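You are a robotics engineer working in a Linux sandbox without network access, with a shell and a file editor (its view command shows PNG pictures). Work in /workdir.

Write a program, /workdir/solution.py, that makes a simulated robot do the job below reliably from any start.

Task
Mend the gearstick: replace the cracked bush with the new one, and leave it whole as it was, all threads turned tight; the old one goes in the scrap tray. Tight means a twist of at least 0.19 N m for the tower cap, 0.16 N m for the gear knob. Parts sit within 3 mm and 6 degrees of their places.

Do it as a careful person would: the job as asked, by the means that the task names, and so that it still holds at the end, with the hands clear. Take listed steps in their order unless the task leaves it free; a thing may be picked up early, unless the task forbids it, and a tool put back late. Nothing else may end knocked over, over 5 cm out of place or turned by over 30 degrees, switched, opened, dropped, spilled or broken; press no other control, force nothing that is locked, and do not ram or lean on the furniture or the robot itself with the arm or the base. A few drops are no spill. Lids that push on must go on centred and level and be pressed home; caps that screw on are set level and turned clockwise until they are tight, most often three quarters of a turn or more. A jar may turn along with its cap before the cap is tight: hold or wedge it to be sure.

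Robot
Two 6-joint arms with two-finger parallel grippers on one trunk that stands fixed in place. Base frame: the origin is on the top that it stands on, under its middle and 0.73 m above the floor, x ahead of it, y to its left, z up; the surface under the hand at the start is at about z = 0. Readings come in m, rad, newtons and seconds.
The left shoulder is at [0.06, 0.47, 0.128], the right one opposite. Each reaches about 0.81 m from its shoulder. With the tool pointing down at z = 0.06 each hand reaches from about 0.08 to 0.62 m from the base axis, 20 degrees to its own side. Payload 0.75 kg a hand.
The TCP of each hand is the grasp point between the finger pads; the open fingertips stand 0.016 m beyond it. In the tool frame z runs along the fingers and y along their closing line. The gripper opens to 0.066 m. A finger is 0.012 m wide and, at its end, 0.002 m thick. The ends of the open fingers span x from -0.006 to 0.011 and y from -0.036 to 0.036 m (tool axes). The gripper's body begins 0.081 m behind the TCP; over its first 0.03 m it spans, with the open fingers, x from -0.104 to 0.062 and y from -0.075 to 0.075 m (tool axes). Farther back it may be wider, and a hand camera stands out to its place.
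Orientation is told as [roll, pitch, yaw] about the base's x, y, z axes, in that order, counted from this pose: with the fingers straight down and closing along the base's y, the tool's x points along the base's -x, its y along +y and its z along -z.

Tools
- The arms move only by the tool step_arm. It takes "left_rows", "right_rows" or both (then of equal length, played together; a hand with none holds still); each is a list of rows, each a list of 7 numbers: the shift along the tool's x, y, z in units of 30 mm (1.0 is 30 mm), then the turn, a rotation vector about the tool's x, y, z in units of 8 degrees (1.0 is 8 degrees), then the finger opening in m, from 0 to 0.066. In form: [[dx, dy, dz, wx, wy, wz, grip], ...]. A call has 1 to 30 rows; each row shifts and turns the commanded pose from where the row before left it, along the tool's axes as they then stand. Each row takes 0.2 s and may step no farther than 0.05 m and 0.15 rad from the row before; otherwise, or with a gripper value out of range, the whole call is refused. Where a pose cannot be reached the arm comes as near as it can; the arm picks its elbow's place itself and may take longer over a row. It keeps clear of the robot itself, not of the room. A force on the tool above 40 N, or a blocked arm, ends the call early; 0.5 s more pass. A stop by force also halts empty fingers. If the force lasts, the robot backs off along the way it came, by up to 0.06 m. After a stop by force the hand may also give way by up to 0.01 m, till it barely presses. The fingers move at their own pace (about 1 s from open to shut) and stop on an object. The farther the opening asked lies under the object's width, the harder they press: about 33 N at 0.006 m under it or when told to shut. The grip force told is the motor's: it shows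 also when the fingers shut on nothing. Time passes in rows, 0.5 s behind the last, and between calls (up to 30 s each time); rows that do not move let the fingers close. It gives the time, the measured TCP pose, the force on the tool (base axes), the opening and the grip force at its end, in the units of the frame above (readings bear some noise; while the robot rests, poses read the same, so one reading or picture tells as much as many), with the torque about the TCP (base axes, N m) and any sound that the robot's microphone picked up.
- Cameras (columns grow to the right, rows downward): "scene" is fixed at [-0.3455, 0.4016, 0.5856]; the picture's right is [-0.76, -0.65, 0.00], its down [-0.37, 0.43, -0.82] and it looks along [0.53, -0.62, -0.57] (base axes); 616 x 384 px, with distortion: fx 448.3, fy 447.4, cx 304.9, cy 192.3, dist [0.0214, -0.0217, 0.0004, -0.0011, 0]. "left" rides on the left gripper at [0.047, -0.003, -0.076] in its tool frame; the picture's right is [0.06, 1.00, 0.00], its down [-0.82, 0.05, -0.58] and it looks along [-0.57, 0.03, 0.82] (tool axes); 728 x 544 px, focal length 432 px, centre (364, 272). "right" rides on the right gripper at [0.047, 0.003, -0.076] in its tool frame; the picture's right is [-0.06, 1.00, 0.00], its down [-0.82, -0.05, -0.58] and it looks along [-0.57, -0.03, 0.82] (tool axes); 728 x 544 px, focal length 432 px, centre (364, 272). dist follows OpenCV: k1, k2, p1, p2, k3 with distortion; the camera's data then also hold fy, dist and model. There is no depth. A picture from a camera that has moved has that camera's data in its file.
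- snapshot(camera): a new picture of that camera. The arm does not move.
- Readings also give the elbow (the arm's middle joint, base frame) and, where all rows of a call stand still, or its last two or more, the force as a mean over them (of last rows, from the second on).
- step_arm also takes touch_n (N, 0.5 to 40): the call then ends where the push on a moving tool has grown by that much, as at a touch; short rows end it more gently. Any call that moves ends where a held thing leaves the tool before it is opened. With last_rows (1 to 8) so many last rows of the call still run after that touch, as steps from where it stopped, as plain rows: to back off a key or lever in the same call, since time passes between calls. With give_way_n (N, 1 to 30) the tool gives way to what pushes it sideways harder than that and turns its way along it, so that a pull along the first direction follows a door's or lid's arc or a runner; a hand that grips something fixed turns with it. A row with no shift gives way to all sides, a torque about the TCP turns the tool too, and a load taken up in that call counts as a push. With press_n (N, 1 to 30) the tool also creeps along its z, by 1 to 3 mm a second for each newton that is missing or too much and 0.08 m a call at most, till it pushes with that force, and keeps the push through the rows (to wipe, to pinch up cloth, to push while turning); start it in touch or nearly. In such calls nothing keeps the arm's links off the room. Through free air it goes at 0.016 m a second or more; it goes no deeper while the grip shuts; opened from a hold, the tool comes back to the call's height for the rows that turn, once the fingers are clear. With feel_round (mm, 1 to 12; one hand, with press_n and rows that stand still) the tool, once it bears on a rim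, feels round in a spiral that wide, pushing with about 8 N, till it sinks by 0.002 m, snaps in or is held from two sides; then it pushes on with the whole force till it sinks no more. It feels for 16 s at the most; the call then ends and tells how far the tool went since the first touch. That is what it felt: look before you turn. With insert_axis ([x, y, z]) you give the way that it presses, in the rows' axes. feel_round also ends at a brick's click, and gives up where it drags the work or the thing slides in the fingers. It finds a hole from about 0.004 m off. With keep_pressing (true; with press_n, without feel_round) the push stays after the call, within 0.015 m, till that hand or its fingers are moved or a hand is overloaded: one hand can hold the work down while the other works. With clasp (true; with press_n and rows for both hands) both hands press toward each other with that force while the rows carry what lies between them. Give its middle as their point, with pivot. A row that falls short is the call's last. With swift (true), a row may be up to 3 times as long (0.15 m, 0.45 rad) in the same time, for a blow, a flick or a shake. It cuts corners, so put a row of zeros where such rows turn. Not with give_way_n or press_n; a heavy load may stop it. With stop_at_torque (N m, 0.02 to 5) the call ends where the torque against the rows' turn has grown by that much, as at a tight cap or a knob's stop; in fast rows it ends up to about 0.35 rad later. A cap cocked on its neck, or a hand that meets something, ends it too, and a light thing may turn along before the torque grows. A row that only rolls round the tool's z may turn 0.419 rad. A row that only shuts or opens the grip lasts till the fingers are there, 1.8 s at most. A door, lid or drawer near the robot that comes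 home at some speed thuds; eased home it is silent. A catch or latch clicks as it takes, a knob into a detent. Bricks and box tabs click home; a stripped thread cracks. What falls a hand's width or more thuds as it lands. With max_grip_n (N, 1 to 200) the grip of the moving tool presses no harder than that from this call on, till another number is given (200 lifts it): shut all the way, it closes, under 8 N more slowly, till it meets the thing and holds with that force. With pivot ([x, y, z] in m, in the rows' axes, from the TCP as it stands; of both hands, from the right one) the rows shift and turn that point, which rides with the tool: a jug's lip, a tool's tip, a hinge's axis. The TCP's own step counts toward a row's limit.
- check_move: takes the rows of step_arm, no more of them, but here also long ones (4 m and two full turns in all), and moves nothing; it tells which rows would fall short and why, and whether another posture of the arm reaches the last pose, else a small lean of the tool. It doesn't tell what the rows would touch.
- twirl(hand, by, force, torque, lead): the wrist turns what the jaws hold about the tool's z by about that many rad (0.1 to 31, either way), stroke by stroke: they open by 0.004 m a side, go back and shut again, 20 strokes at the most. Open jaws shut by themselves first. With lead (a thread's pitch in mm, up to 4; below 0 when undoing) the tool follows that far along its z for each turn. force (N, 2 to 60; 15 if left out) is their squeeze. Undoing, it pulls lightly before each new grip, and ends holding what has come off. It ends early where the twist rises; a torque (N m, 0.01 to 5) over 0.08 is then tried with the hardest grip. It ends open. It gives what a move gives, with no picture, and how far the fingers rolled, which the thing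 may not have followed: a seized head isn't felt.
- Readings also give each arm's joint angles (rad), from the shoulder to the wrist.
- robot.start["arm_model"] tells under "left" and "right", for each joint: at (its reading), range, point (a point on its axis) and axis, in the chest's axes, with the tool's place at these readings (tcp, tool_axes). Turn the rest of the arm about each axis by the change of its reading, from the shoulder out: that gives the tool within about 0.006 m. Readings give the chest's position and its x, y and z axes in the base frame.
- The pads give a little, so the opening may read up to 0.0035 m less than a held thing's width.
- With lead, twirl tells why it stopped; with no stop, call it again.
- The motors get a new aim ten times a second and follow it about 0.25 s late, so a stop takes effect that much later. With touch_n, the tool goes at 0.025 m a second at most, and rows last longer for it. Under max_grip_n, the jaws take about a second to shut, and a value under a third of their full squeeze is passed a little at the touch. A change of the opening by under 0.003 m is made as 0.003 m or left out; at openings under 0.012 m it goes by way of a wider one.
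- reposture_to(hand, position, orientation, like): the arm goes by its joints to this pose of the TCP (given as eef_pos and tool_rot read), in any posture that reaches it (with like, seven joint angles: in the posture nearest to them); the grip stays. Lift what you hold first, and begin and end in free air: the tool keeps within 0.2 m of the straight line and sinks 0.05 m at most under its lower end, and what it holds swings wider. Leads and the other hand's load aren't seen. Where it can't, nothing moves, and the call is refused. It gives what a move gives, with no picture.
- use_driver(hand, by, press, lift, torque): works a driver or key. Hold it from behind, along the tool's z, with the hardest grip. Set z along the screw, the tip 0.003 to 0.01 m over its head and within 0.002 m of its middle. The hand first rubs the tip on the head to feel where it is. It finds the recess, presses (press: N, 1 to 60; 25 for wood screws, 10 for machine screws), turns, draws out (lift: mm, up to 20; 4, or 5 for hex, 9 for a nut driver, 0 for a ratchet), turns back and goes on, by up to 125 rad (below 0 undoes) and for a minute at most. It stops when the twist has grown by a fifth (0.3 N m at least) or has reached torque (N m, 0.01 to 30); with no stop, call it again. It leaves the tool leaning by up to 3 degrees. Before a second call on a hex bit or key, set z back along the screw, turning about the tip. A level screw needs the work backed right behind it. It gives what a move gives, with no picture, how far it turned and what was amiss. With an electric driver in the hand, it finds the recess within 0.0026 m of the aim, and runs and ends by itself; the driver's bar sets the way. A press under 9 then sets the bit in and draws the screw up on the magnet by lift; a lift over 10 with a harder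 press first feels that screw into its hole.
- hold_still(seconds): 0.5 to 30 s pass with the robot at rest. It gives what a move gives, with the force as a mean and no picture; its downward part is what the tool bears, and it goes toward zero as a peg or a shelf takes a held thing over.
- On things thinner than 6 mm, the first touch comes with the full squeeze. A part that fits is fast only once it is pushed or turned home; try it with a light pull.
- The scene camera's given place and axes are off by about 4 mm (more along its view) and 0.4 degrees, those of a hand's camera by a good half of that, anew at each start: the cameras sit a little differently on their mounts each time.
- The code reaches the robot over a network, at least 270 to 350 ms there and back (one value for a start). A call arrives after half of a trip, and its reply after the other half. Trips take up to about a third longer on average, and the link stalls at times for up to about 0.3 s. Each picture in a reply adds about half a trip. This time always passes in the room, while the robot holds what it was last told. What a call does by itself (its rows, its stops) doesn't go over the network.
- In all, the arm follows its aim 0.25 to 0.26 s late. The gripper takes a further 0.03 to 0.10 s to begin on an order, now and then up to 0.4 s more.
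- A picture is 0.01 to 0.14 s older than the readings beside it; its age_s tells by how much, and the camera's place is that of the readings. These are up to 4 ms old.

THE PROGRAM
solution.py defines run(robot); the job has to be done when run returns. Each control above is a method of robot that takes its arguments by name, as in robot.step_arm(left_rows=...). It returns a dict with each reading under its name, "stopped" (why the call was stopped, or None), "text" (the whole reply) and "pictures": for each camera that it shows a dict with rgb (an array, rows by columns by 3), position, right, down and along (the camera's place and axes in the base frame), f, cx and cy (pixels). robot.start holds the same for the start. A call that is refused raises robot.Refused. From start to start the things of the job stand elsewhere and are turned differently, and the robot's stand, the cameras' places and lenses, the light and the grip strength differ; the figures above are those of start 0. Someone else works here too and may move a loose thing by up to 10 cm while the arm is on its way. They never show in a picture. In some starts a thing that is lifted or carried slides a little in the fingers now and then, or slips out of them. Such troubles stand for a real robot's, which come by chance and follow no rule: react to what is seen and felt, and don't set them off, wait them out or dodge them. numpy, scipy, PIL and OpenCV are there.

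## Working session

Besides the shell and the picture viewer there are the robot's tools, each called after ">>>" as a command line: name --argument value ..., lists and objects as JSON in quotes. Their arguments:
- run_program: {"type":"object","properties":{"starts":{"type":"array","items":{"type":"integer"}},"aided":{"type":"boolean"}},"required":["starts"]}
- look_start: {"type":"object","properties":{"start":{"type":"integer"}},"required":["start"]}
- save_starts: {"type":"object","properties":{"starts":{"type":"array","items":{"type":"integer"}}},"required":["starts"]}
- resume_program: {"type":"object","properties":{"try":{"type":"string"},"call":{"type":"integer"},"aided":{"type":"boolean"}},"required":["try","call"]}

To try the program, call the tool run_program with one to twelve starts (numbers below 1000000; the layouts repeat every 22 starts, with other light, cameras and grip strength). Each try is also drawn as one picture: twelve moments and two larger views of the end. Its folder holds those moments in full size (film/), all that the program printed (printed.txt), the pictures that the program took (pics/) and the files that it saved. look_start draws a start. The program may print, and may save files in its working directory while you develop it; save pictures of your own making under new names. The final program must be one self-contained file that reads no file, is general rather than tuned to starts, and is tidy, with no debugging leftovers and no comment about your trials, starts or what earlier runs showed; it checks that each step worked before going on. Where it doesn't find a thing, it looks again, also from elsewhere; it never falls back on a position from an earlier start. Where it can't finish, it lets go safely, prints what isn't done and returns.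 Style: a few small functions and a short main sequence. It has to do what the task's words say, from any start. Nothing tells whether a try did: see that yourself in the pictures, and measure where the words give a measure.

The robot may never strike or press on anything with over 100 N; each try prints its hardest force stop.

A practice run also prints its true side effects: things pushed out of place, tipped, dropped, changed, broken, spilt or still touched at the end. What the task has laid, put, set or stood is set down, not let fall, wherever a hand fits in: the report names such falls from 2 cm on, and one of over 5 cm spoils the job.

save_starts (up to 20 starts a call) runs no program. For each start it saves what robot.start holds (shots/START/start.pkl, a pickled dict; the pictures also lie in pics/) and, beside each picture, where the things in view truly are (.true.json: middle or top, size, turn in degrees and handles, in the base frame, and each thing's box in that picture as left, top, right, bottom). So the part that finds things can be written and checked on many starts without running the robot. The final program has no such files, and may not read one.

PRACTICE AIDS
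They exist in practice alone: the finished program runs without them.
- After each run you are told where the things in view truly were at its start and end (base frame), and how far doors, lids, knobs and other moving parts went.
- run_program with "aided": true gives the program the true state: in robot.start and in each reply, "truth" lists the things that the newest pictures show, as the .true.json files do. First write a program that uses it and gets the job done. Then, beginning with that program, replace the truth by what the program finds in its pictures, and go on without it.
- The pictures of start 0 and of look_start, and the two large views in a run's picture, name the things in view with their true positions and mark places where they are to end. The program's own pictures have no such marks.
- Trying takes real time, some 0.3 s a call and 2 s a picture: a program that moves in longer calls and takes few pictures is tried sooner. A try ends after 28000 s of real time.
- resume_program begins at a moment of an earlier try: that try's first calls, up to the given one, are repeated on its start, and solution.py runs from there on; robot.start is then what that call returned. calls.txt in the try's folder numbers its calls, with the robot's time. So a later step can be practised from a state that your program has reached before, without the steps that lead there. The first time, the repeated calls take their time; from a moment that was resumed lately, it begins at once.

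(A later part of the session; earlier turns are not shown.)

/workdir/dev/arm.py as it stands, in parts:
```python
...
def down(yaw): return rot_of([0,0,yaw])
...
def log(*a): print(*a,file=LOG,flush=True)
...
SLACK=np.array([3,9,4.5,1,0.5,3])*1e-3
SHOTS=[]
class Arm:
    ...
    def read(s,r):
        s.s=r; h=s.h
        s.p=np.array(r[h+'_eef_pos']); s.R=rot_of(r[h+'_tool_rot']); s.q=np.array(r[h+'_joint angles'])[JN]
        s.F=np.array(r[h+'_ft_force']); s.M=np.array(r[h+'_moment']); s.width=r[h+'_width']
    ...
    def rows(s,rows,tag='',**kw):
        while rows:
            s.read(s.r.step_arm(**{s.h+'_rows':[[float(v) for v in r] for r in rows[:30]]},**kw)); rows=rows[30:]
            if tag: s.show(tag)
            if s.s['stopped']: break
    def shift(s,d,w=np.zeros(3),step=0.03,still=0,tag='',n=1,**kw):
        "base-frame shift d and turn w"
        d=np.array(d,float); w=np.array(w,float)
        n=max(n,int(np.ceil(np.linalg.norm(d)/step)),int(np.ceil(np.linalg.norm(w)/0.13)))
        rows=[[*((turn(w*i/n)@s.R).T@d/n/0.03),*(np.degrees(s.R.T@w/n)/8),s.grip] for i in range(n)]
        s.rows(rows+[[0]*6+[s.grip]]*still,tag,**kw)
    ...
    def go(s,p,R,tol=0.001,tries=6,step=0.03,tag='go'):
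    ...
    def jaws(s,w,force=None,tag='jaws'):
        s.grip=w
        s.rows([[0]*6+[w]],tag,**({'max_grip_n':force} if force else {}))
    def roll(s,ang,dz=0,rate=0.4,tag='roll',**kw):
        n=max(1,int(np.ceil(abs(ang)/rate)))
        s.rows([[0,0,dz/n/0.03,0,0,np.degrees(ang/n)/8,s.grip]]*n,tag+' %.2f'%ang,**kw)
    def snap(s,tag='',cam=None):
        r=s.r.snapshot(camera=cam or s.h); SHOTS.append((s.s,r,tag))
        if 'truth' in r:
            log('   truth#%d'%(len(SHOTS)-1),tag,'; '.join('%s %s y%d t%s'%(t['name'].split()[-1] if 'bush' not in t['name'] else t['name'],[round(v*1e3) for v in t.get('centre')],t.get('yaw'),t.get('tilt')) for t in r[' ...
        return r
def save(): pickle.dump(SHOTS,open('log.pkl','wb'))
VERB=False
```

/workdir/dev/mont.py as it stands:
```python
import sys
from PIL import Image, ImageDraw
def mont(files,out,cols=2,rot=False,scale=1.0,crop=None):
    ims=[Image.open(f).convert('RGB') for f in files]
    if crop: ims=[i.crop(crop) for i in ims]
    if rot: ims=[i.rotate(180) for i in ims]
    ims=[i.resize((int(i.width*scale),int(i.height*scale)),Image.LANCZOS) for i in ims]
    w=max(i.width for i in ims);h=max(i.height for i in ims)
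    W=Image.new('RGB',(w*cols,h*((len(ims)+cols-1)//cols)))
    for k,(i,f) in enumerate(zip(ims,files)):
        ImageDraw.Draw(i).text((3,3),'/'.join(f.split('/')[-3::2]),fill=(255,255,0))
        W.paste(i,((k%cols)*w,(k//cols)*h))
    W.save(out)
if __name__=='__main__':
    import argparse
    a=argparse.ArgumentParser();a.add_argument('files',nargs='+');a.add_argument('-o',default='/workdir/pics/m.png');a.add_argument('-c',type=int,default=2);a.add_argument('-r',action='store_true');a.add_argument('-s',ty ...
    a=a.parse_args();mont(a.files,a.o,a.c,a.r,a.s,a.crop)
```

```bash
cd /workdir && dev/L | sed -e 's/gaiter \[261,38,19\] y-87 t0; //; s/knob \[259,119,19\] y-141 t0//'
```

```text
go n=5 e=[0.5 0.2 0.5] t 198.8 p [130.5 -16.2 83.0] r [0.0 0.0 -89.7] F [1.7 -7.1 -2.1] M [-0.09,0.04,0.12] w 66.0 0.0 q7 -0.14 
 truth#0 rod [130,-15,93]; spring [130,-15,82]; cap [130,-15,77]; 
back 2.71 t 201.7 p [130.4 -16.7 83.3] r [0.0 0.1 115.1] F [1.6 -10.7 0.1] M [0.05,-0.04,0.04] w 66.0 0.1 q7 -2.85 
jaws t 203.4 p [131.1 -15.8 83.3] r [-0.1 0.0 114.7] F [1.3 -10.6 0.1] M [0.19,-0.11,-0.04] w 51.9 22.1 q7 -2.85 
roll -2.85 t 205.9 p [130.7 -14.7 83.3] r [0.3 0.1 -82.8] F [1.4 -7.9 1.0] M [0.09,-0.4,-0.17] w 51.7 21.9 q7 -0.02 
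 truth#1 rod [130,-15,93]; cap [130,-15,78] y69 t0; 
roll -2.85 t 209.0 p [130.6 -15.9 84.6] r [-0.3 0.2 80.3] F [0.9 -0.8 -2.7] M [-0.26,-0.35,-0.09] w 51.7 21.0 q7 2.83 
 truth#2 rod [130,-15,93]; cap [130,-15,78] y-128 t0; 
pull t 211.2 p [130.5 -14.7 85.0] r [-0.1 -0.1 80.8] F [1.4 2.8 -11.3] M [-0.37,-0.18,-0.1] w 51.7 21.8 q7 2.84 
 truth#3 rod [129,-14,93] y-91 t0; cap [129,-14,78] y-128 t0; 
back t 213.3 p [130.5 -14.6 85.1] r [0.0 -0.2 80.8] F [-0.2 1.8 0.6] M [0.05,-0.13,-0.11] w 51.7 21.0 q7 2.84 
jaws t 214.7 p [130.6 -16.4 85.1] r [-0.2 0.3 81.3] F [1.6 -6.5 0.0] M [0.1,0.03,-0.11] w 65.8 0.1 q7 2.85 
back 5.70 t 218.6 p [129.8 -14.8 84.9] r [0.0 0.1 115.8] F [1.3 -7.6 -1.0] M [0.14,0.07,0.07] w 65.8 0.2 q7 -2.83 
jaws t 220.3 p [130.4 -14.6 85.0] r [0.0 0.0 115.5] F [0.2 -0.2 0.3] M [0.0,-0.16,0.16] w 51.9 22.4 q7 -2.84 
roll -2.85 t 222.8 p [130.5 -13.7 85.4] r [0.2 0.2 -82.8] F [0.7 1.8 -0.4] M [-0.1,-0.38,-0.16] w 51.7 22.1 q7 -0.02 
 truth#4 rod [129,-14,93] y-91 t0; cap [129,-14,79] y35 t0; 
roll -2.85 t 225.9 p [130.1 -14.7 85.7] r [-0.2 0.0 80.6] F [0.8 -2.8 0.6] M [-0.13,-0.27,-0.14] w 51.7 22.7 q7 2.84 
 truth#5 rod [129,-14,93] y-91 t0; cap [129,-14,80] y-161 t0; 
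pull t 228.0 p [130.0 -14.4 86.0] r [-0.2 -0.1 81.1] F [-0.1 5.0 -9.0] M [-0.36,-0.17,-0.14] w 51.7 22.0 q7 2.85 
 truth#6 rod [129,-14,93] y-91 t0; cap [129,-13,80] y-161 t0; 
back t 230.2 p [130.0 -14.3 86.0] r [-0.2 -0.2 81.2] F [0.8 -4.4 0.1] M [0.16,-0.08,-0.14] w 51.7 22.4 q7 2.85 
jaws t 231.9 p [129.8 -14.3 86.1] r [-0.1 -0.1 81.2] F [-0.8 3.3 -1.1] M [-0.12,-0.1,0.05] w 65.8 0.1 q7 2.85 
back 5.70 t 235.8 p [128.9 -15.2 86.6] r [0.0 0.1 115.7] F [0.8 -2.6 -2.3] M [-0.12,-0.1,0.04] w 65.8 0.1 q7 -2.83 
jaws t 237.6 p [130.6 -14.6 86.6] r [-0.1 0.1 115.4] F [2.0 -5.9 0.5] M [0.09,-0.1,-0.06] w 51.7 22.5 q7 -2.84 
roll -2.85 t 240.0 p [130.1 -12.8 86.5] r [0.2 0.2 -82.5] F [-0.1 -1.7 -0.5] M [-0.11,-0.44,-0.17] w 51.7 22.4 q7 -0.01 
 truth#7 rod [129,-14,93] y-91 t0; cap [129,-13,81] y1 t0; 
roll -2.85 t 243.1 p [130.0 -14.8 88.0] r [-0.3 0.2 81.0] F [0.8 -0.8 -1.8] M [-0.15,-0.17,-0.13] w 51.7 22.2 q7 2.84 
 truth#8 rod [129,-14,93] y-91 t0; cap [129,-13,82] y165 t0; 
pull t 245.2 p [129.8 -14.3 88.3] r [-0.2 0.0 81.4] F [0.0 5.9 -11.0] M [-0.38,-0.15,-0.17] w 51.7 22.5 q7 2.85 
 truth#9 rod [129,-13,93] y-91 t0; cap [129,-13,82] y165 t0; 
back t 247.4 p [130.1 -14.1 88.4] r [-0.2 -0.1 81.5] F [1.9 -8.7 0.3] M [0.28,-0.09,-0.19] w 51.7 22.0 q7 2.85 
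jaws t 249.5 p [129.8 -14.0 88.5] r [-0.1 -0.1 81.5] F [-1.1 2.9 -0.8] M [-0.13,-0.11,0.03] w 65.7 0.0 q7 2.85 
back 5.70 t 253.4 p [128.6 -14.2 88.7] r [0.1 0.0 115.8] F [1.1 -3.3 -1.0] M [0.1,0.07,0.07] w 65.7 0.0 q7 -2.83 
jaws t 255.2 p [129.9 -13.3 88.7] r [-0.1 -0.2 115.5] F [1.4 -6.3 1.3] M [0.26,0.03,0.11] w 51.9 23.1 q7 -2.84 
roll -2.85 t 257.7 p [129.8 -13.6 89.0] r [0.1 -0.1 -82.2] F [0.8 -2.9 0.2] M [0.04,0.08,-0.08] w 51.7 22.3 q7 -0.01 
 truth#10 rod [129,-13,93] y-91 t0; cap [129,-13,83] y-33 t1; 
roll -2.85 t 260.8 p [130.7 -12.7 89.8] r [0.0 -0.2 81.2] F [-0.5 6.3 -3.0] M [-0.14,-0.06,-0.11] w 51.7 22.3 q7 2.84 
 truth#11 rod [129,-13,93] y-91 t0; cap [130,-12,84] y131 t2; 
pull t 262.9 p [129.9 -11.3 91.9] r [0.2 -0.7 81.5] F [0.3 1.5 -5.9] M [-0.12,-0.12,-0.07] w 51.7 21.3 q7 2.85 
 truth#12 rod [129,-12,93] y-91 t1; cap [129,-11,86] y131 t2; 
back t 265.0 p [130.4 -14.9 92.7] r [-0.1 0.2 81.5] F [2.5 -5.1 -0.1] M [0.14,-0.06,-0.1] w 51.7 22.1 q7 2.85 
jaws t 266.6 p [129.8 -14.8 92.7] r [0.1 0.2 81.5] F [-0.3 5.3 -1.7] M [-0.1,-0.12,0.04] w 65.8 0.0 q7 2.85 
back 5.70 t 270.6 p [129.3 -15.1 92.6] r [0.1 0.3 115.8] F [0.4 -1.8 -0.8] M [-0.07,0.0,0.09] w 65.8 0.0 q7 -2.83 
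jaws t 272.4 p [130.5 -15.1 92.7] r [0.0 0.4 115.6] F [2.3 -4.7 0.7] M [0.14,0.09,0.06] w 51.7 22.7 q7 -2.84 
roll -2.85 t 274.9 p [130.5 -12.6 93.7] r [0.2 0.2 -82.2] F [1.2 -1.4 2.9] M [-0.11,-0.16,-0.11] w 51.7 21.8 q7 -0.01 
 truth#13 rod [130,-14,93] y-91 t1; cap [130,-14,84] y-66 t3; 
roll -2.85 t 278.0 p [129.4 -14.3 93.8] r [-0.1 0.2 81.1] F [0.6 -0.3 -1.9] M [0.13,0.03,-0.06] w 51.7 22.2 q7 2.84 
 truth#14 rod [129,-13,93] y-91 t0; cap [129,-12,84] y97 t2; 
pull t 280.1 p [129.5 -12.5 95.6] r [0.1 -0.4 81.4] F [0.7 2.1 -5.1] M [-0.13,-0.06,-0.15] w 51.7 21.8 q7 2.85 
 truth#15 rod [129,-12,93] y-91 t1; cap [129,-11,86] y97 t1; 
back t 282.2 p [129.8 -16.4 96.3] r [-0.3 0.7 81.4] F [1.8 -7.3 2.0] M [0.12,-0.04,-0.07] w 51.7 22.4 q7 2.85 
jaws t 283.9 p [129.5 -16.5 96.2] r [-0.2 0.7 81.4] F [0.3 0.4 -0.6] M [-0.09,-0.1,0.0] w 65.7 0.1 q7 2.85 
back 5.70 t 287.9 p [129.2 -15.7 95.5] r [0.2 0.5 116.1] F [-0.5 2.1 -1.0] M [-0.1,-0.05,0.08] w 65.7 0.2 q7 -2.83 
jaws t 289.5 p [130.8 -16.4 95.6] r [0.1 0.8 115.8] F [1.1 -4.1 0.6] M [-0.02,-0.04,0.09] w 51.7 22.8 q7 -2.83 
roll -2.85 t 292.1 p [130.5 -11.9 96.0] r [0.1 0.4 -82.0] F [-1.0 5.3 0.1] M [0.12,-0.12,-0.16] w 51.7 22.4 q7 -0.01 
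 truth#16 rod [130,-14,93] y-91 t1; cap [130,-14,84] y-102 t4; 
roll -2.85 t 295.4 p [129.8 -14.9 96.5] r [-0.2 0.4 81.3] F [0.5 0.5 0.2] M [0.22,-0.06,-0.11] w 51.7 22.8 q7 2.85 
 truth#17 rod [129,-12,93] y-90 t1; cap [129,-12,84] y62 t3; 
pull t 297.6 p [129.2 -14.1 98.3] r [0.0 0.0 81.5] F [-0.9 6.0 -5.4] M [-0.11,-0.08,-0.13] w 51.7 22.2 q7 2.85 
 truth#18 rod [129,-12,93] y-90 t1; cap [129,-11,86] y62 t3; 
back t 299.6 p [129.7 -17.0 98.5] r [-0.2 0.9 81.5] F [1.8 -8.9 3.5] M [0.22,-0.09,-0.1] w 51.7 22.8 q7 2.85 
jaws t 301.4 p [129.4 -17.0 98.5] r [-0.2 1.0 81.5] F [-0.5 0.6 -0.9] M [-0.09,-0.13,0.01] w 65.7 0.1 q7 2.85 
back 5.70 t 305.3 p [129.7 -15.7 97.9] r [0.1 0.5 116.0] F [0.2 0.9 0.4] M [0.12,0.08,0.14] w 65.7 0.1 q7 -2.83 
jaws t 307.0 p [130.5 -15.3 97.8] r [0.1 0.5 115.5] F [-1.2 5.8 -0.2] M [-0.13,-0.11,0.1] w 51.7 22.8 q7 -2.84 
roll -2.85 t 309.7 p [130.8 -12.6 98.2] r [0.2 0.2 -81.9] F [0.6 6.1 -1.2] M [-0.11,-0.06,-0.15] w 51.7 21.8 q7 -0.00 
 truth#19 rod [129,-13,93] y-90 t1; cap [130,-14,83] y-136 t2; 
roll -2.85 t 312.8 p [129.8 -14.8 98.2] r [-0.2 0.3 81.0] F [1.6 -3.2 -0.4] M [0.16,-0.03,-0.11] w 51.7 21.9 q7 2.84 
 truth#20 rod [129,-13,93]; cap [129,-13,83] y27 t1; 
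pull t 314.8 p [129.2 -12.6 100.9] r [0.2 -0.3 81.4] F [-0.5 3.9 -4.4] M [-0.08,-0.05,-0.13] w 51.7 21.4 q7 2.85 
 truth#21 rod [129,-12,93] y-90 t1; cap [128,-11,86] y27 t1; 
back t 316.9 p [129.7 -17.1 101.1] r [-0.2 0.9 81.6] F [1.3 -5.7 1.0] M [0.14,0.05,-0.08] w 51.7 22.0 q7 2.85 
jaws t 319.1 p [129.3 -16.9 101.0] r [-0.1 0.8 81.6] F [-0.3 0.9 0.1] M [-0.05,-0.09,0.05] w 65.7 0.1 q7 2.85 
```

```bash
cd /workdir && python3 - <<'E'
s=open('dev/arm.py').read()
s=s.replace("""            s.read(s.r.step_arm(**{s.h+'_rows':[[float(v) for v in r] for r in rows[:30]]},**kw)); rows=rows[30:]""",
"""            s.read(s.r.step_arm(**{s.h+'_rows':[[float(v) for v in r] for r in rows[:30]]},**kw)); REC.append((s.h,rows[:30],kw,s.s)); rows=rows[30:]""")
s=s.replace("SHOTS=[]","SHOTS=[]; REC=[]").replace("def save(): pickle.dump(SHOTS,open('log.pkl','wb'))","def save(): pickle.dump(SHOTS,open('log.pkl','wb')); pickle.dump(REC,open('rec.pkl','wb'))")
open('dev/arm.py','w').write(s)
E
tail -3 runs/013_start8/calls.txt
cat > dev/ex2.py <<'E'
def park(a,spot,z,opening=0.066):
    a.snap('held')
    Y=down(-1.57)
    a.go([*spot,a.p[2]],Y,tries=1)
    a.go([*spot,z+0.012],Y,tries=3)
    a.shift([0,0,-0.03],n=10,tag='touch',touch_n=8)
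    a.snap('down')
    a.jaws(opening)
    a.go([*spot,0.08],Y,tries=1)
    a.snap('above')
    a.go([*spot,0.21],Y,tries=1)
    a.grip=0.066
def look(a,g):
    Y=down(-1.57)
    for d in ([0,0.09,0.2],[0,0.05,0.2]):
        a.go(g+d,Y,tries=1); a.snap('look')
def run(robot):
    robot.start=dict(robot.start)
    r=robot.hold_still(seconds=0.5); robot.start.update(r)
    a=Arm(robot,'left')
    g=np.array([0.129,-0.013,0])+[0.001,-0.001,-0.0015]
    Y=down(-1.57)
    a.roll(a.q[5]+0.14)
    a.go(g+[0,0,0.09],Y)
    a.snap()
    a.jaws(0,20)
    for z in np.arange(0.10,0.21,0.015):
        a.go(g+[0,0,z],Y,tries=1,step=0.01); a.snap()
    park(a,(0.26,-0.04),0.027)
    look(a,g)
    a.go(g+[0,0,0.19],Y); a.snap('over')
    a.go(g+[0,0,0.11],Y); a.snap('at spring')
    save()
E
cat dev/arm.py dev/model8.py dev/ex2.py > solution.py
```

```text
185 315.2 s snapshot
186 316.9 s step_arm
187 319.1 s step_arm
```

>>> resume_program --try "013_start8" --call 187 --aided true

```text
start 8: the program ran to its end; ended at 379 s after 47 calls; force stops 0; side effects: none; picture: runs/014_start8/film.png
truly, at the start (base frame, m): gearstick middle [0.13, -0.015, 0.031], turned -90.0 degrees; gear lever rod middle [0.13, -0.015, 0.093], turned -90.0 degrees; new bush middle [0.164, 0.094, 0.016], turned -7.0 degrees; lever gaiter middle [0.13, -0.015, 0.113], turned -90.0 degrees; tower cap middle [0.13, -0.015, 0.077], turned -90.0 degrees; gear knob middle [0.13, -0.015, 0.169], turned -90.0 degrees; scrap tray top [0.047, -0.214, 0.004], turned 95.0 degrees; yellow plug middle [0.459, -0.46, 0.007], turned 90.0 degrees; yellow plug middle [0.459, -0.5, 0.007], turned 90.0 degrees; gearstick leaflet middle [0.506, -0.032, 0.133], turned -93.0 degrees;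 blue plug middle [0.459, -0.52, 0.007], turned 90.0 degrees; yellow test lead middle [0.303, -0.48, 0.003]; blue plug middle [0.459, -0.56, 0.007], turned 90.0 degrees; blue test lead middle [0.303, -0.54, 0.003]; spare parts board middle [0.133, 0.223, 0.005], turned -101.0 degrees; scrap tray middle [0.047, -0.214, 0.018], turned -85.0 degrees
truly, at the end (base frame, m): gearstick middle [0.129, -0.013, 0.031], turned -90.0 degrees; gear lever rod middle [0.129, -0.013, 0.093], turned -90.0 degrees; new bush middle [0.164, 0.094, 0.016], turned -7.0 degrees; lever spring middle [0.129, -0.013, 0.082], turned -91.0 degrees; lever gaiter middle [0.261, 0.038, 0.019], turned -87.0 degrees; tower cap middle [0.264, -0.046, 0.023], turned 28.0 degrees; gear knob middle [0.259, 0.119, 0.019], turned -141.0 degrees; cracked bush middle [0.129, -0.013, 0.064], turned -91.0 degrees; scrap tray top [0.047, -0.214, 0.004], turned 95.0 degrees; yellow plug middle [0.459, -0.46, 0.007], turned 90.0 degrees; scrap tray middle [0.047, -0.214, 0.018], turned -85.0 degrees; yellow plug middle [0.459, -0.5, 0.007], turned 90.0 degrees; spare parts board middle [0.133, 0.223, 0.005], turned -101.0 degrees; blue plug middle [0.459, -0.52, 0.007], turned 90.0 degrees; yellow test lead middle [0.303, -0.48, 0.003]; blue plug middle [0.459, -0.56, 0.007], turned 90.0 degrees
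```

```bash
cd /workdir && dev/L | sed -e 's/gaiter \[261,38,19\] y-87 t0; //; s/knob \[259,119,19\] y-141 t0//'; ls runs/014*/pics | grep png | tr '\n' ' '
```

```text
roll 2.99 t 323.0 p [129.7 -16.6 100.2] r [0.1 -0.9 -88.6] F [0.8 -6.7 0.4] M [-0.16,0.05,0.06] w 65.7 0.1 q7 -0.12 
go n=2 e=[0.7 0.2 0.9] t 325.6 p [129.3 -14.2 87.6] r [0.0 -0.2 -90.2] F [0.3 -1.7 4.1] M [0.12,0.11,-0.13] w 65.7 0.1 q7 -0.15 
 truth#0 rod [129,-13,93]; cap [129,-13,83] y27 t0; 
jaws t 328.0 p [129.8 -13.3 85.7] r [0.0 0.2 -90.1] F [-1.0 9.6 0.6] M [-0.19,-0.09,0.01] w 52.0 19.6 q7 -0.14 
go n=0 e=[0.2 -0.4 4.8] t 329.7 p [129.8 -13.6 93.7] r [0.0 0.5 -89.7] F [0.0 -3.2 -6.0] M [0.08,-0.06,0.0] w 51.9 19.3 q7 -0.14 
 truth#1 rod [129,-13,93]; cap [129,-13,91] y28 t0; 
go n=0 e=[0.4 0.2 1.2] t 331.8 p [129.6 -14.2 112.3] r [0.0 0.1 -90.0] F [0.4 -2.6 -5.0] M [0.09,-0.07,0.09] w 51.9 18.9 q7 -0.14 
 truth#2 rod [129,-13,93]; cap [129,-13,109] y28 t0; 
go n=0 e=[0.3 0.0 0.3] t 333.9 p [129.7 -14.0 128.2] r [0.0 0.2 -90.2] F [-0.1 0.3 -6.5] M [-0.1,-0.1,0.09] w 51.9 19.2 q7 -0.15 
 truth#3 rod [129,-13,93]; cap [129,-13,125] y28 t0; 
go n=0 e=[0.2 0.5 -0.1] t 336.0 p [129.8 -14.5 143.6] r [0.0 -0.1 -90.1] F [0.5 -0.5 -6.0] M [-0.11,-0.08,-0.15] w 51.9 19.7 q7 -0.14 
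 truth#4 rod [129,-13,93]; cap [129,-13,141] y28 t0; ; cracked bush [129,-13,64] y-91 t0
go n=0 e=[0.6 -1.2 -1.7] t 338.1 p [129.4 -12.8 160.2] r [0.0 -0.1 -90.1] F [-0.2 0.3 -6.2] M [-0.09,-0.06,-0.08] w 51.9 19.4 q7 -0.14 
 truth#5 rod [129,-13,93]; cap [129,-12,157] y28 t0; ; cracked bush [129,-13,64] y-91 t0
go n=0 e=[-0.9 -0.6 -0.4] t 340.0 p [130.9 -13.4 173.9] r [-0.1 -0.3 -89.9] F [-2.3 11.4 -5.6] M [-0.09,0.06,-0.09] w 51.9 19.5 q7 -0.14 
 truth#6 rod [129,-13,93]; cap [130,-13,172] y28 t1; ; cracked bush [129,-13,64] y-91 t0
go n=0 e=[0.3 -0.2 -2.8] t 342.0 p [129.7 -13.8 191.3] r [0.0 -0.1 -89.6] F [-1.1 15.3 -6.1] M [-0.12,0.07,-0.09] w 51.9 19.4 q7 -0.14 
 truth#7 rod [129,-13,93]; spring [129,-13,82] y-91 t0; cap [129,-13,188] y28 t0; ; cracked bush [129,-13,64] y-91 t0
go n=0 e=[0.1 1.1 0.8] t 344.1 p [129.9 -15.1 202.7] r [0.1 -0.3 -89.7] F [-3.0 15.2 -6.7] M [-0.12,0.05,0.08] w 51.9 19.5 q7 -0.14 
 truth#8 rod [129,-13,93]; spring [129,-13,82] y-91 t0; cap [129,-14,200] y28 t0; ; cracked bush [129,-13,64] y-91 t0
 truth#9 held rod [129,-13,93]; spring [129,-13,82] y-91 t0; cap [129,-14,200] y28 t0; ; cracked bush [129,-13,64] y-91 t0
go n=0 e=[16.7 -3.0 -0.3] t 347.2 p [243.3 -37.0 203.0] r [-0.3 -0.2 -90.1] F [-3.4 11.4 -4.7] M [-0.06,-0.09,0.14] w 51.9 19.1 q7 -0.35 ['left hand out of reach,approached as far as the arm can: row 5 (row 5: the arm is stretched; short by 0.018 m and 0.0 rad)']
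go n=2 e=[-1.5 -0.4 6.1] t 352.4 p [261.5 -39.6 32.9] r [0.0 0.3 -90.0] F [3.8 -8.6 -3.8] M [0.13,0.02,-0.07] w 51.9 19.9 q7 -0.38 
touch t 355.2 p [264.1 -46.7 26.9] r [0.8 -2.0 -89.9] F [1.1 -2.5 4.5] M [0.22,0.03,0.03] w 51.9 18.9 q7 -0.38 
 truth#10 down rod [129,-13,93]; cap [264,-47,23] y28 t1; 
jaws t 357.5 p [264.1 -46.6 26.6] r [0.8 -2.0 -90.0] F [0.2 2.6 -0.2] M [-0.14,0.0,-0.01] w 65.9 0.1 q7 -0.38 
go n=0 e=[0.8 -4.4 21.1] t 359.0 p [259.2 -35.6 58.9] r [-0.9 2.1 -90.0] F [0.5 0.7 -5.1] M [-0.08,-0.14,-0.07] w 65.9 0.0 q7 -0.38 
 truth#11 above rod [129,-13,93]; cap [264,-46,23] y28 t0; 
go n=0 e=[0.4 -2.4 11.3] t 361.7 p [259.6 -37.6 198.7] r [0.4 -0.9 -90.0] F [-1.9 5.0 0.5] M [-0.09,0.04,-0.12] w 65.9 0.1 q7 -0.38 ['left hand out of reach,approached as far as the arm can: row 6 (row 6: the arm is stretched; short by 0.026 m and 0.0 rad)']
go n=0 e=[-0.7 3.1 4.7] t 364.1 p [130.7 72.9 193.8] r [0.2 0.7 -89.9] F [2.5 -11.2 3.2] M [0.12,0.1,-0.12] w 65.9 0.0 q7 -0.17 
 truth#12 look rod [129,-13,93]; spring [129,-13,82] y-91 t0; cap [264,-46,23] y28 t0; ; cracked bush [129,-13,64] y-91 t0
go n=0 e=[-1.0 -3.5 1.4] t 366.2 p [131.0 39.5 197.1] r [-0.2 0.1 -89.7] F [-0.7 11.1 -3.6] M [-0.09,-0.09,-0.15] w 65.9 0.1 q7 -0.16 
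 truth#13 look rod [129,-13,93]; spring [129,-13,82] y-91 t0; cap [264,-46,23] y28 t0; ; cracked bush [129,-13,64] y-91 t0
go n=2 e=[-0.1 0.7 1.0] t 369.6 p [130.1 -14.7 187.5] r [0.1 0.1 -89.8] F [-2.8 15.6 -5.2] M [-0.14,-0.11,0.06] w 65.9 0.0 q7 -0.14 
 truth#14 over rod [129,-13,93]; spring [129,-13,82] y-91 t0; cap [264,-46,23] y28 t0; ; cracked bush [129,-13,64] y-91 t0
go n=5 e=[-0.2 -2.0 2.0] t 378.5 p [130.2 -12.0 106.5] r [0.0 0.3 -89.9] F [0.4 2.2 1.7] M [-0.09,-0.02,-0.1] w 65.9 0.1 q7 -0.14 
 truth#15 at spring rod [129,-13,93]; spring [129,-13,82] y-91 t0; cap [264,-46,23] y28 t0; ; cracked bush [129,-13,64] y-91 t0
232_left.png 235_left.png 237_left.png 239_left.png 241_left.png 243_left.png 246_left.png 248_left.png 250_left.png 251_left.png 257_left.png 261_left.png 264_left.png 266_left.png 269_left.png 277_left.png 
```

```bash
cd /workdir && P=runs/014_start8/pics; python3 dev/mont.py -r -c 3 -s 0.8 $P/241_left.png $P/251_left.png $P/261_left.png $P/266_left.png $P/269_left.png $P/277_left.png -o pics/m1.png
```

```text
(no output)
```

View /workdir/pics/m1.png

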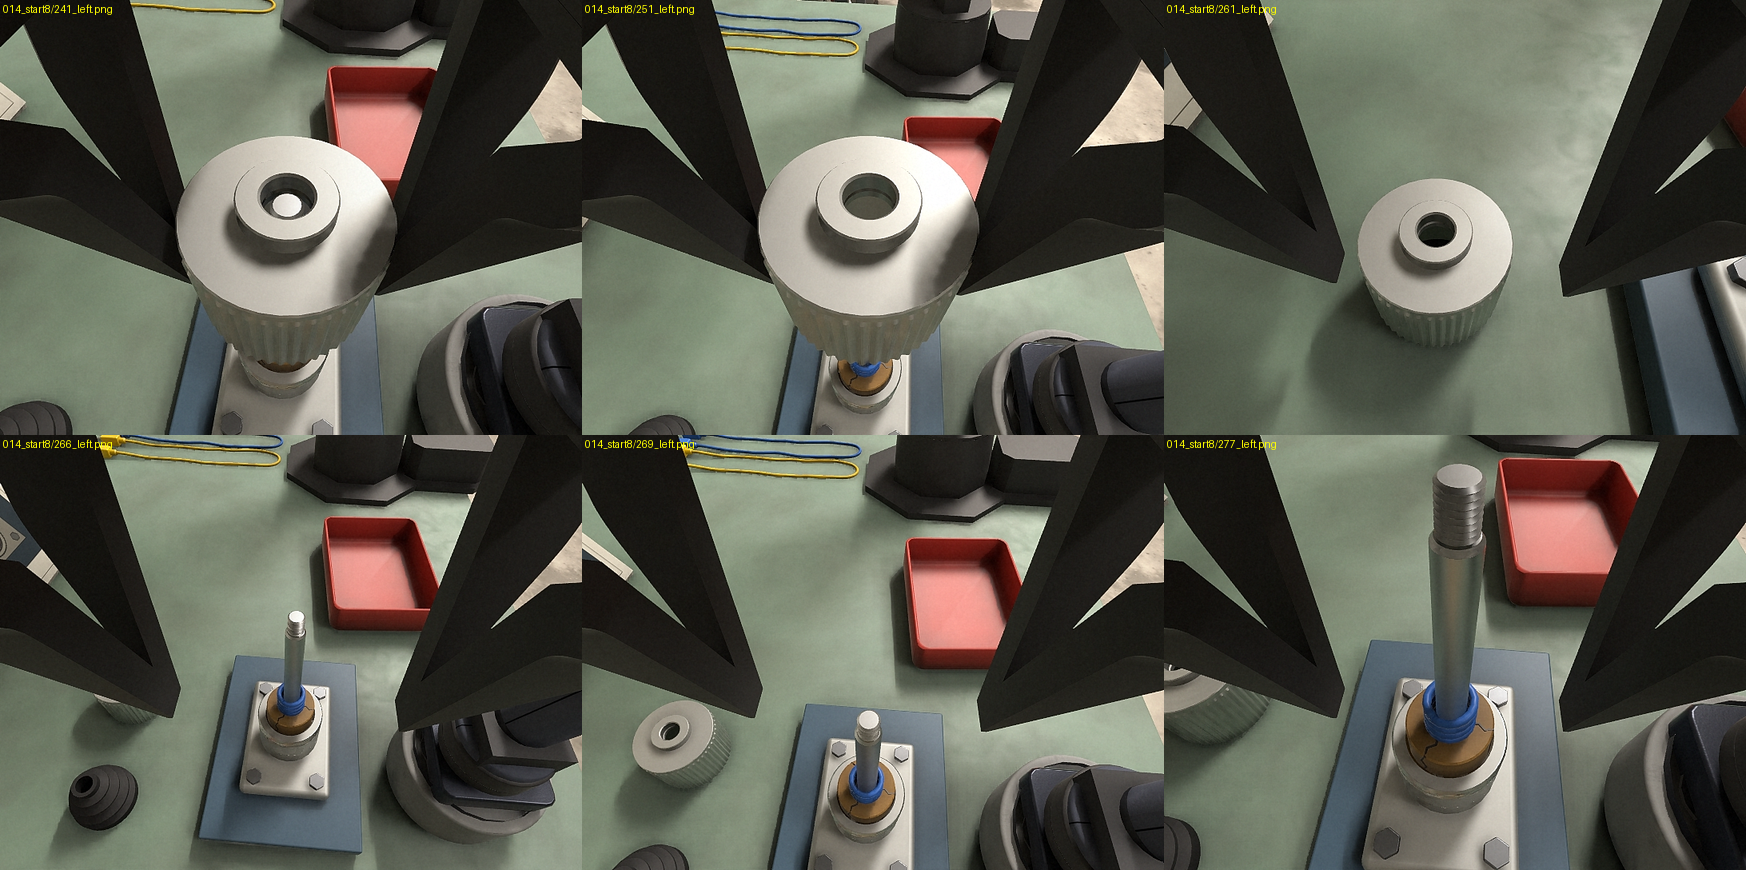

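```bash
cd /workdir && tail -2 runs/014_start8/calls.txt; python3 - <<'E'
import pickle
L=pickle.load(open('runs/014_start8/log.pkl','rb'))
for t in L[12][1]['truth']: print(t)
E
cat > dev/exh.py <<'E'
def park(a,spot,z,opening=0.066):
    a.snap('held')
    Y=down(-1.57)
    a.go([*spot,a.p[2]],Y,tries=1)
    a.go([*spot,z+0.012],Y,tries=3)
    a.shift([0,0,-0.03],n=10,tag='touch',touch_n=8)
    a.snap('down')
    a.jaws(opening)
    a.go([*spot,0.08],Y,tries=1)
    a.snap('above')
    a.go([*spot,0.21],Y,tries=1)
    a.grip=0.066
def resume(robot,h='left'):
    robot.start=dict(robot.start)
    r=robot.hold_still(seconds=0.5); robot.start.update(r)
    return Arm(robot,h)
def T(r,name):
    for t in r['truth']:
        if name in t['name']: return np.array(t['centre'])
E
cat > dev/ex2.py <<'E'
def run(robot):
    a=resume(robot)
    g=np.array([0.129,-0.013,0])+[0.001,-0.001,-0.0015]
    Y=down(-1.57)
    a.jaws(0.04)
    a.go(g+[0,0,0.093],Y)
    a.snap()
    a.jaws(0,12)
    a.snap()
    for z in np.arange(0.105,0.21,0.02):
        a.go(g+[0,0,z],Y,tries=1,step=0.01); a.snap()
    park(a,(0.22,0.08),0.018,0.04)
    a.jaws(0.05)
    a.go(g+[0,0,0.21],Y); a.snap('over')
    a.go(g+[0,0,0.10],Y); a.snap('at bush')
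    for k in range(5):
        a.go(g+[0,0,0.092-k*0.004],Y,tries=2); a.snap('at bush')
    save()
E
cat dev/arm.py dev/model8.py dev/exh.py dev/ex2.py > solution.py
```

```text
233 378.5 s step_arm
234 378.9 s snapshot
{'name': 'gearstick', 'centre': [0.129, -0.013, 0.031], 'size': [0.15, 0.11, 0.062], 'yaw': -90.0, 'tilt': 0, 'foot_top_z': [0.0, 0.062]}
{'name': 'gear lever rod', 'centre': [0.129, -0.013, 0.093], 'size': [0.026, 0.025, 0.134], 'yaw': -90.0, 'tilt': 0, 'foot_top_z': [0.026, 0.16]}
{'name': 'new bush', 'centre': [0.164, 0.094, 0.016], 'size': [0.031, 0.031, 0.02], 'yaw': -7.0, 'tilt': 90, 'foot_top_z': [-0.004, 0.035]}
{'name': 'lever spring', 'centre': [0.129, -0.013, 0.082], 'size': [0.018, 0.018, 0.016], 'yaw': -91.0, 'tilt': 0, 'foot_top_z': [0.074, 0.09]}
{'name': 'lever gaiter', 'centre': [0.261, 0.038, 0.019], 'size': [0.044, 0.044, 0.038], 'yaw': -87.0, 'tilt': 0, 'foot_top_z': [0.0, 0.038]}
{'name': 'tower cap', 'centre': [0.264, -0.046, 0.023], 'size': [0.053, 0.053, 0.045], 'yaw': 28.0, 'tilt': 0, 'foot_top_z': [0.0, 0.045]}
{'name': 'gear knob', 'centre': [0.259, 0.119, 0.019], 'size': [0.038, 0.037, 0.038], 'yaw': -141.0, 'tilt': 0, 'foot_top_z': [0.0, 0.039]}
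{'name': 'cracked bush', 'centre': [0.129, -0.013, 0.064], 'size': [0.031, 0.031, 0.02], 'yaw': -91.0, 'tilt': 0, 'foot_top_z': [0.054, 0.074]}
{'name': 'scrap tray', 'top': [0.047, -0.214, 0.004], 'size': [0.14, 0.1], 'yaw': 95.0}
{'name': 'yellow plug', 'centre': [0.459, -0.46, 0.007], 'size': [0.014, 0.014, 0.054], 'yaw': 90.0, 'tilt': 90, 'foot_top_z': [0.0, 0.014]}
{'name': 'spare parts board', 'centre': [0.133, 0.223, 0.005], 'size': [0.2, 0.2, 0.009], 'yaw': -101.0, 'tilt': 0, 'foot_top_z': [0.0, 0.009]}
{'name': 'yellow plug', 'centre': [0.459, -0.5, 0.007], 'size': [0.014, 0.014, 0.054], 'yaw': 90.0, 'tilt': 90, 'foot_top_z': [0.0, 0.014]}
{'name': 'blue plug', 'centre': [0.459, -0.52, 0.007], 'size': [0.014, 0.014, 0.054], 'yaw': 90.0, 'tilt': 90, 'foot_top_z': [0.0, 0.014]}
{'name': 'yellow test lead', 'centre': [0.303, -0.48, 0.003], 'corners': [[0.182, -0.467, 0.002], [0.182, -0.492, 0.002], [0.434, -0.5, 0.007], [0.434, -0.46, 0.007]], 'top_z': 0.007}
{'name': 'blue plug', 'centre': [0.459, -0.56, 0.007], 'size': [0.014, 0.014, 0.054], 'yaw': 90.0, 'tilt': 90, 'foot_top_z': [0.0, 0.014]}
{'name': 'blue test lead', 'centre': [0.303, -0.54, 0.003], 'corners': [[0.187, -0.525, 0.002], [0.186, -0.557, 0.002], [0.434, -0.56, 0.007], [0.434, -0.52, 0.007]], 'top_z': 0.007}
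```

>>> resume_program --try "014_start8" --call 234 --aided true

```text
start 8: the program ran to its end; ended at 453 s after 58 calls; force stops 0; side effects: gl lever is still touched; picture: runs/015_start8/film.png
truly, at the start (base frame, m): gearstick middle [0.13, -0.015, 0.031], turned -90.0 degrees; gear lever rod middle [0.13, -0.015, 0.093], turned -90.0 degrees; new bush middle [0.164, 0.094, 0.016], turned -7.0 degrees; lever gaiter middle [0.13, -0.015, 0.113], turned -90.0 degrees; tower cap middle [0.13, -0.015, 0.077], turned -90.0 degrees; gear knob middle [0.13, -0.015, 0.169], turned -90.0 degrees; scrap tray top [0.047, -0.214, 0.004], turned 95.0 degrees; yellow plug middle [0.459, -0.46, 0.007], turned 90.0 degrees; yellow plug middle [0.459, -0.5, 0.007], turned 90.0 degrees; gearstick leaflet middle [0.506, -0.032, 0.133], turned -93.0 degrees; blue plug middle [0.459, -0.52, 0.007], turned 90.0 degrees; yellow test lead middle [0.303, -0.48, 0.003]; blue plug middle [0.459, -0.56, 0.007], turned 90.0 degrees; blue test lead middle [0.303, -0.54, 0.003]; spare parts board middle [0.133, 0.223, 0.005], turned -101.0 degrees; scrap tray middle [0.047, -0.214, 0.018], turned -85.0 degrees
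truly, at the end (base frame, m): gearstick middle [0.129, -0.013, 0.031], turned -90.0 degrees; gear lever rod middle [0.129, -0.014, 0.093], turned -90.0 degrees; new bush middle [0.164, 0.094, 0.016], turned -7.0 degrees; lever spring middle [0.219, 0.082, 0.008], turned -90.0 degrees; lever gaiter middle [0.261, 0.038, 0.019], turned -87.0 degrees; tower cap middle [0.264, -0.046, 0.023], turned 28.0 degrees; gear knob middle [0.259, 0.119, 0.019], turned -141.0 degrees; cracked bush middle [0.129, -0.013, 0.064], turned -91.0 degrees; scrap tray top [0.047, -0.214, 0.004], turned 95.0 degrees; scrap tray middle [0.047, -0.214, 0.018], turned -85.0 degrees; yellow plug middle [0.459, -0.46, 0.007], turned 90.0 degrees; yellow plug middle [0.459, -0.5, 0.007], turned 90.0 degrees; spare parts board middle [0.133, 0.223, 0.005], turned -101.0 degrees; blue plug middle [0.459, -0.52, 0.007], turned 90.0 degrees; yellow test lead middle [0.303, -0.48, 0.003]; blue plug middle [0.459, -0.56, 0.007], turned 90.0 degrees
```

```bash
cd /workdir && dev/L | sed -e 's/gaiter \[261,38,19\] y-87 t0; //; s/knob \[259,119,19\] y-141 t0//; s/cap \[264,-46,23\] y28 t0; //'; ls runs/015*/pics | grep png | tr '\n' ' '; tail -1 runs/015*/calls.txt
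```

```text
jaws t 382.4 p [130.2 -11.8 106.1] r [-0.1 0.5 -89.9] F [-0.1 -0.1 1.4] M [-0.13,-0.03,-0.08] w 40.6 0.1 q7 -0.14 
go n=5 e=[-0.7 0.2 -0.7] t 389.1 p [130.7 -14.2 92.2] r [0.0 0.1 -89.9] F [-2.2 13.3 -2.1] M [-0.11,-0.09,0.09] w 40.6 0.0 q7 -0.14 
 truth#0 rod [129,-13,93]; spring [129,-13,82] y-91 t0; ; cracked bush [129,-13,64] y-91 t0
jaws t 392.6 p [131.0 -16.2 92.2] r [-0.1 -0.5 -90.0] F [0.1 -1.5 1.5] M [0.14,0.11,0.08] w 17.2 9.6 q7 -0.15 
 truth#1 rod [129,-13,93]; spring [130,-13,82] y-91 t1; ; cracked bush [129,-13,64] y-91 t0
go n=0 e=[-1.3 -0.2 1.9] t 394.8 p [131.3 -13.8 101.6] r [-0.1 0.8 -90.0] F [0.0 1.7 -4.9] M [-0.14,0.06,-0.13] w 17.2 9.7 q7 -0.15 
 truth#2 rod [130,-11,93] y-90 t2; spring [130,-11,92] y-91 t1; ; cracked bush [129,-13,64] y-91 t0
go n=0 e=[-0.6 -1.0 0.2] t 397.2 p [130.6 -13.0 123.3] r [0.0 0.1 -90.1] F [0.7 0.0 -4.6] M [-0.12,-0.06,-0.14] w 17.2 9.6 q7 -0.15 
 truth#3 rod [129,-11,93] y-90 t2; spring [130,-10,114] y-91 t1; ; cracked bush [129,-13,64] y-91 t0
go n=0 e=[-0.3 -1.0 -0.1] t 399.4 p [130.3 -13.0 143.6] r [0.0 -0.3 -90.1] F [-0.2 1.2 -6.1] M [-0.13,-0.11,-0.02] w 17.2 10.2 q7 -0.15 
 truth#4 rod [129,-12,93] y-90 t1; spring [129,-10,134] y-91 t1; ; cracked bush [129,-13,64] y-91 t0
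go n=0 e=[-0.2 -0.8 -1.1] t 401.5 p [130.2 -13.2 164.6] r [0.0 -0.2 -89.6] F [-0.2 3.0 -5.3] M [-0.1,0.02,-0.12] w 17.2 10.4 q7 -0.14 
 truth#5 rod [129,-12,93] y-90 t1; spring [129,-10,155] y-91 t1; ; cracked bush [129,-13,64] y-91 t0
go n=0 e=[0.1 -0.1 -1.1] t 403.8 p [129.9 -13.9 184.6] r [0.0 -0.1 -90.2] F [-2.0 11.9 -3.9] M [-0.06,-0.08,0.16] w 17.2 10.1 q7 -0.15 
 truth#6 rod [129,-13,93]; spring [129,-11,175] y-91 t1; ; cracked bush [129,-13,64] y-91 t0
go n=0 e=[-0.4 -0.6 0.2] t 405.8 p [130.4 -13.4 203.3] r [0.3 0.0 -89.8] F [-1.1 13.1 -4.9] M [-0.05,-0.06,-0.1] w 17.2 9.5 q7 -0.14 
 truth#7 rod [129,-13,93]; spring [130,-10,193] y-91 t1; ; cracked bush [129,-13,64] y-91 t0
 truth#8 held rod [129,-13,93]; spring [129,-10,193] y-91 t1; ; cracked bush [129,-13,64] y-91 t0
go n=0 e=[0.6 2.9 -2.7] t 409.1 p [219.4 77.1 206.0] r [-0.2 -0.3 -89.9] F [4.0 -11.4 3.2] M [0.16,-0.05,0.11] w 17.2 10.0 q7 -0.39 
go n=2 e=[0.0 -0.8 1.7] t 414.0 p [220.0 80.8 28.3] r [-0.1 0.2 -89.8] F [4.0 -9.3 -3.4] M [0.1,0.0,-0.12] w 17.2 9.6 q7 -0.39 
touch t 416.7 p [220.1 79.8 18.4] r [0.3 -1.0 -89.7] F [-1.1 3.2 0.1] M [-0.08,-0.09,0.01] w 17.2 10.0 q7 -0.39 stopped in row 9 (left hand): the force on the tool changed by as much as was asked; the commanded pose now lies on the row's line,as far along as the tool got 
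 truth#9 down rod [129,-13,93]; spring [219,82,8]; 
jaws t 418.7 p [220.4 79.4 18.4] r [0.4 -1.1 -89.8] F [-1.3 1.6 0.1] M [-0.08,-0.08,-0.02] w 40.0 0.1 q7 -0.39 
go n=0 e=[0.9 -2.8 5.3] t 420.4 p [219.1 82.8 74.7] r [-0.3 0.7 -89.9] F [-0.9 0.6 -4.3] M [-0.05,-0.15,0.1] w 40.0 0.1 q7 -0.39 
 truth#10 above rod [129,-13,93]; spring [219,82,8]; ; cracked bush [129,-13,64] y-91 t0
go n=0 e=[-0.8 2.0 -2.2] t 423.1 p [220.8 78.0 212.2] r [-0.1 0.2 -90.0] F [-0.5 0.2 -5.6] M [-0.07,-0.01,0.04] w 40.0 0.2 q7 -0.39 
jaws t 424.5 p [220.7 78.0 212.9] r [-0.1 0.1 -90.0] F [1.1 -2.7 -2.8] M [0.07,0.06,0.06] w 50.1 0.0 q7 -0.39 
go n=4 e=[0.1 -0.6 0.2] t 430.5 p [129.9 -13.4 208.3] r [0.0 0.1 -89.9] F [0.8 -10.5 1.0] M [-0.13,0.05,-0.12] w 50.1 0.0 q7 -0.14 
 truth#11 over rod [129,-13,93]; ; cracked bush [129,-13,64] y-91 t0
go n=5 e=[0.4 -0.2 -0.5] t 438.4 p [129.6 -13.8 99.0] r [-0.1 -0.1 -90.0] F [-0.3 -3.8 -4.1] M [0.11,-0.07,0.07] w 50.1 0.0 q7 -0.14 
 truth#12 at bush rod [129,-13,93]; ; cracked bush [129,-13,64] y-91 t0
go n=1 e=[-0.2 -0.2 1.7] t 441.6 p [130.2 -13.8 88.8] r [-0.1 0.2 -89.9] F [-0.2 -1.8 4.1] M [0.1,-0.01,0.09] w 50.1 0.1 q7 -0.14 
 truth#13 at bush rod [129,-13,93]; ; cracked bush [129,-13,64] y-91 t0
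go n=1 e=[-0.4 0.0 -0.3] t 443.5 p [130.4 -14.0 86.8] r [-0.1 0.1 -89.9] F [-0.5 -2.3 4.2] M [0.1,0.02,0.14] w 50.1 0.2 q7 -0.14 
 truth#14 at bush rod [129,-13,93]; ; cracked bush [129,-13,64] y-91 t0
go n=1 e=[-0.7 -0.5 1.3] t 445.5 p [130.7 -13.5 81.2] r [0.0 -0.1 -89.9] F [-0.8 -2.8 2.5] M [0.12,0.1,0.14] w 50.1 0.1 q7 -0.14 
 truth#15 at bush rod [129,-13,93]; ; cracked bush [129,-13,64] y-91 t0
go n=1 e=[-0.8 -0.8 -0.2] t 448.8 p [130.8 -13.2 78.7] r [0.0 0.2 -89.9] F [-2.3 12.3 0.2] M [-0.16,0.11,0.01] w 50.1 0.1 q7 -0.14 
 truth#16 at bush rod [129,-13,93]; ; cracked bush [129,-13,64] y-91 t0
go n=1 e=[-1.5 1.9 -4.1] t 452.0 p [131.5 -15.9 78.6] r [0.3 -0.5 -89.9] F [1.9 -6.1 11.3] M [-0.02,0.14,-0.08] w 50.1 0.0 q7 -0.14 
 truth#17 at bush rod [129,-14,93] y-90 t1; ; cracked bush [129,-13,64] y-91 t0
278_left.png 286_left.png 289_left.png 291_left.png 293_left.png 295_left.png 297_left.png 299_left.png 301_left.png 302_left.png 309_left.png 312_left.png 319_left.png 326_left.png 329_left.png 331_left.png 333_left.png 336_left.png 339_left.png 292 452.4 s snapshot
```

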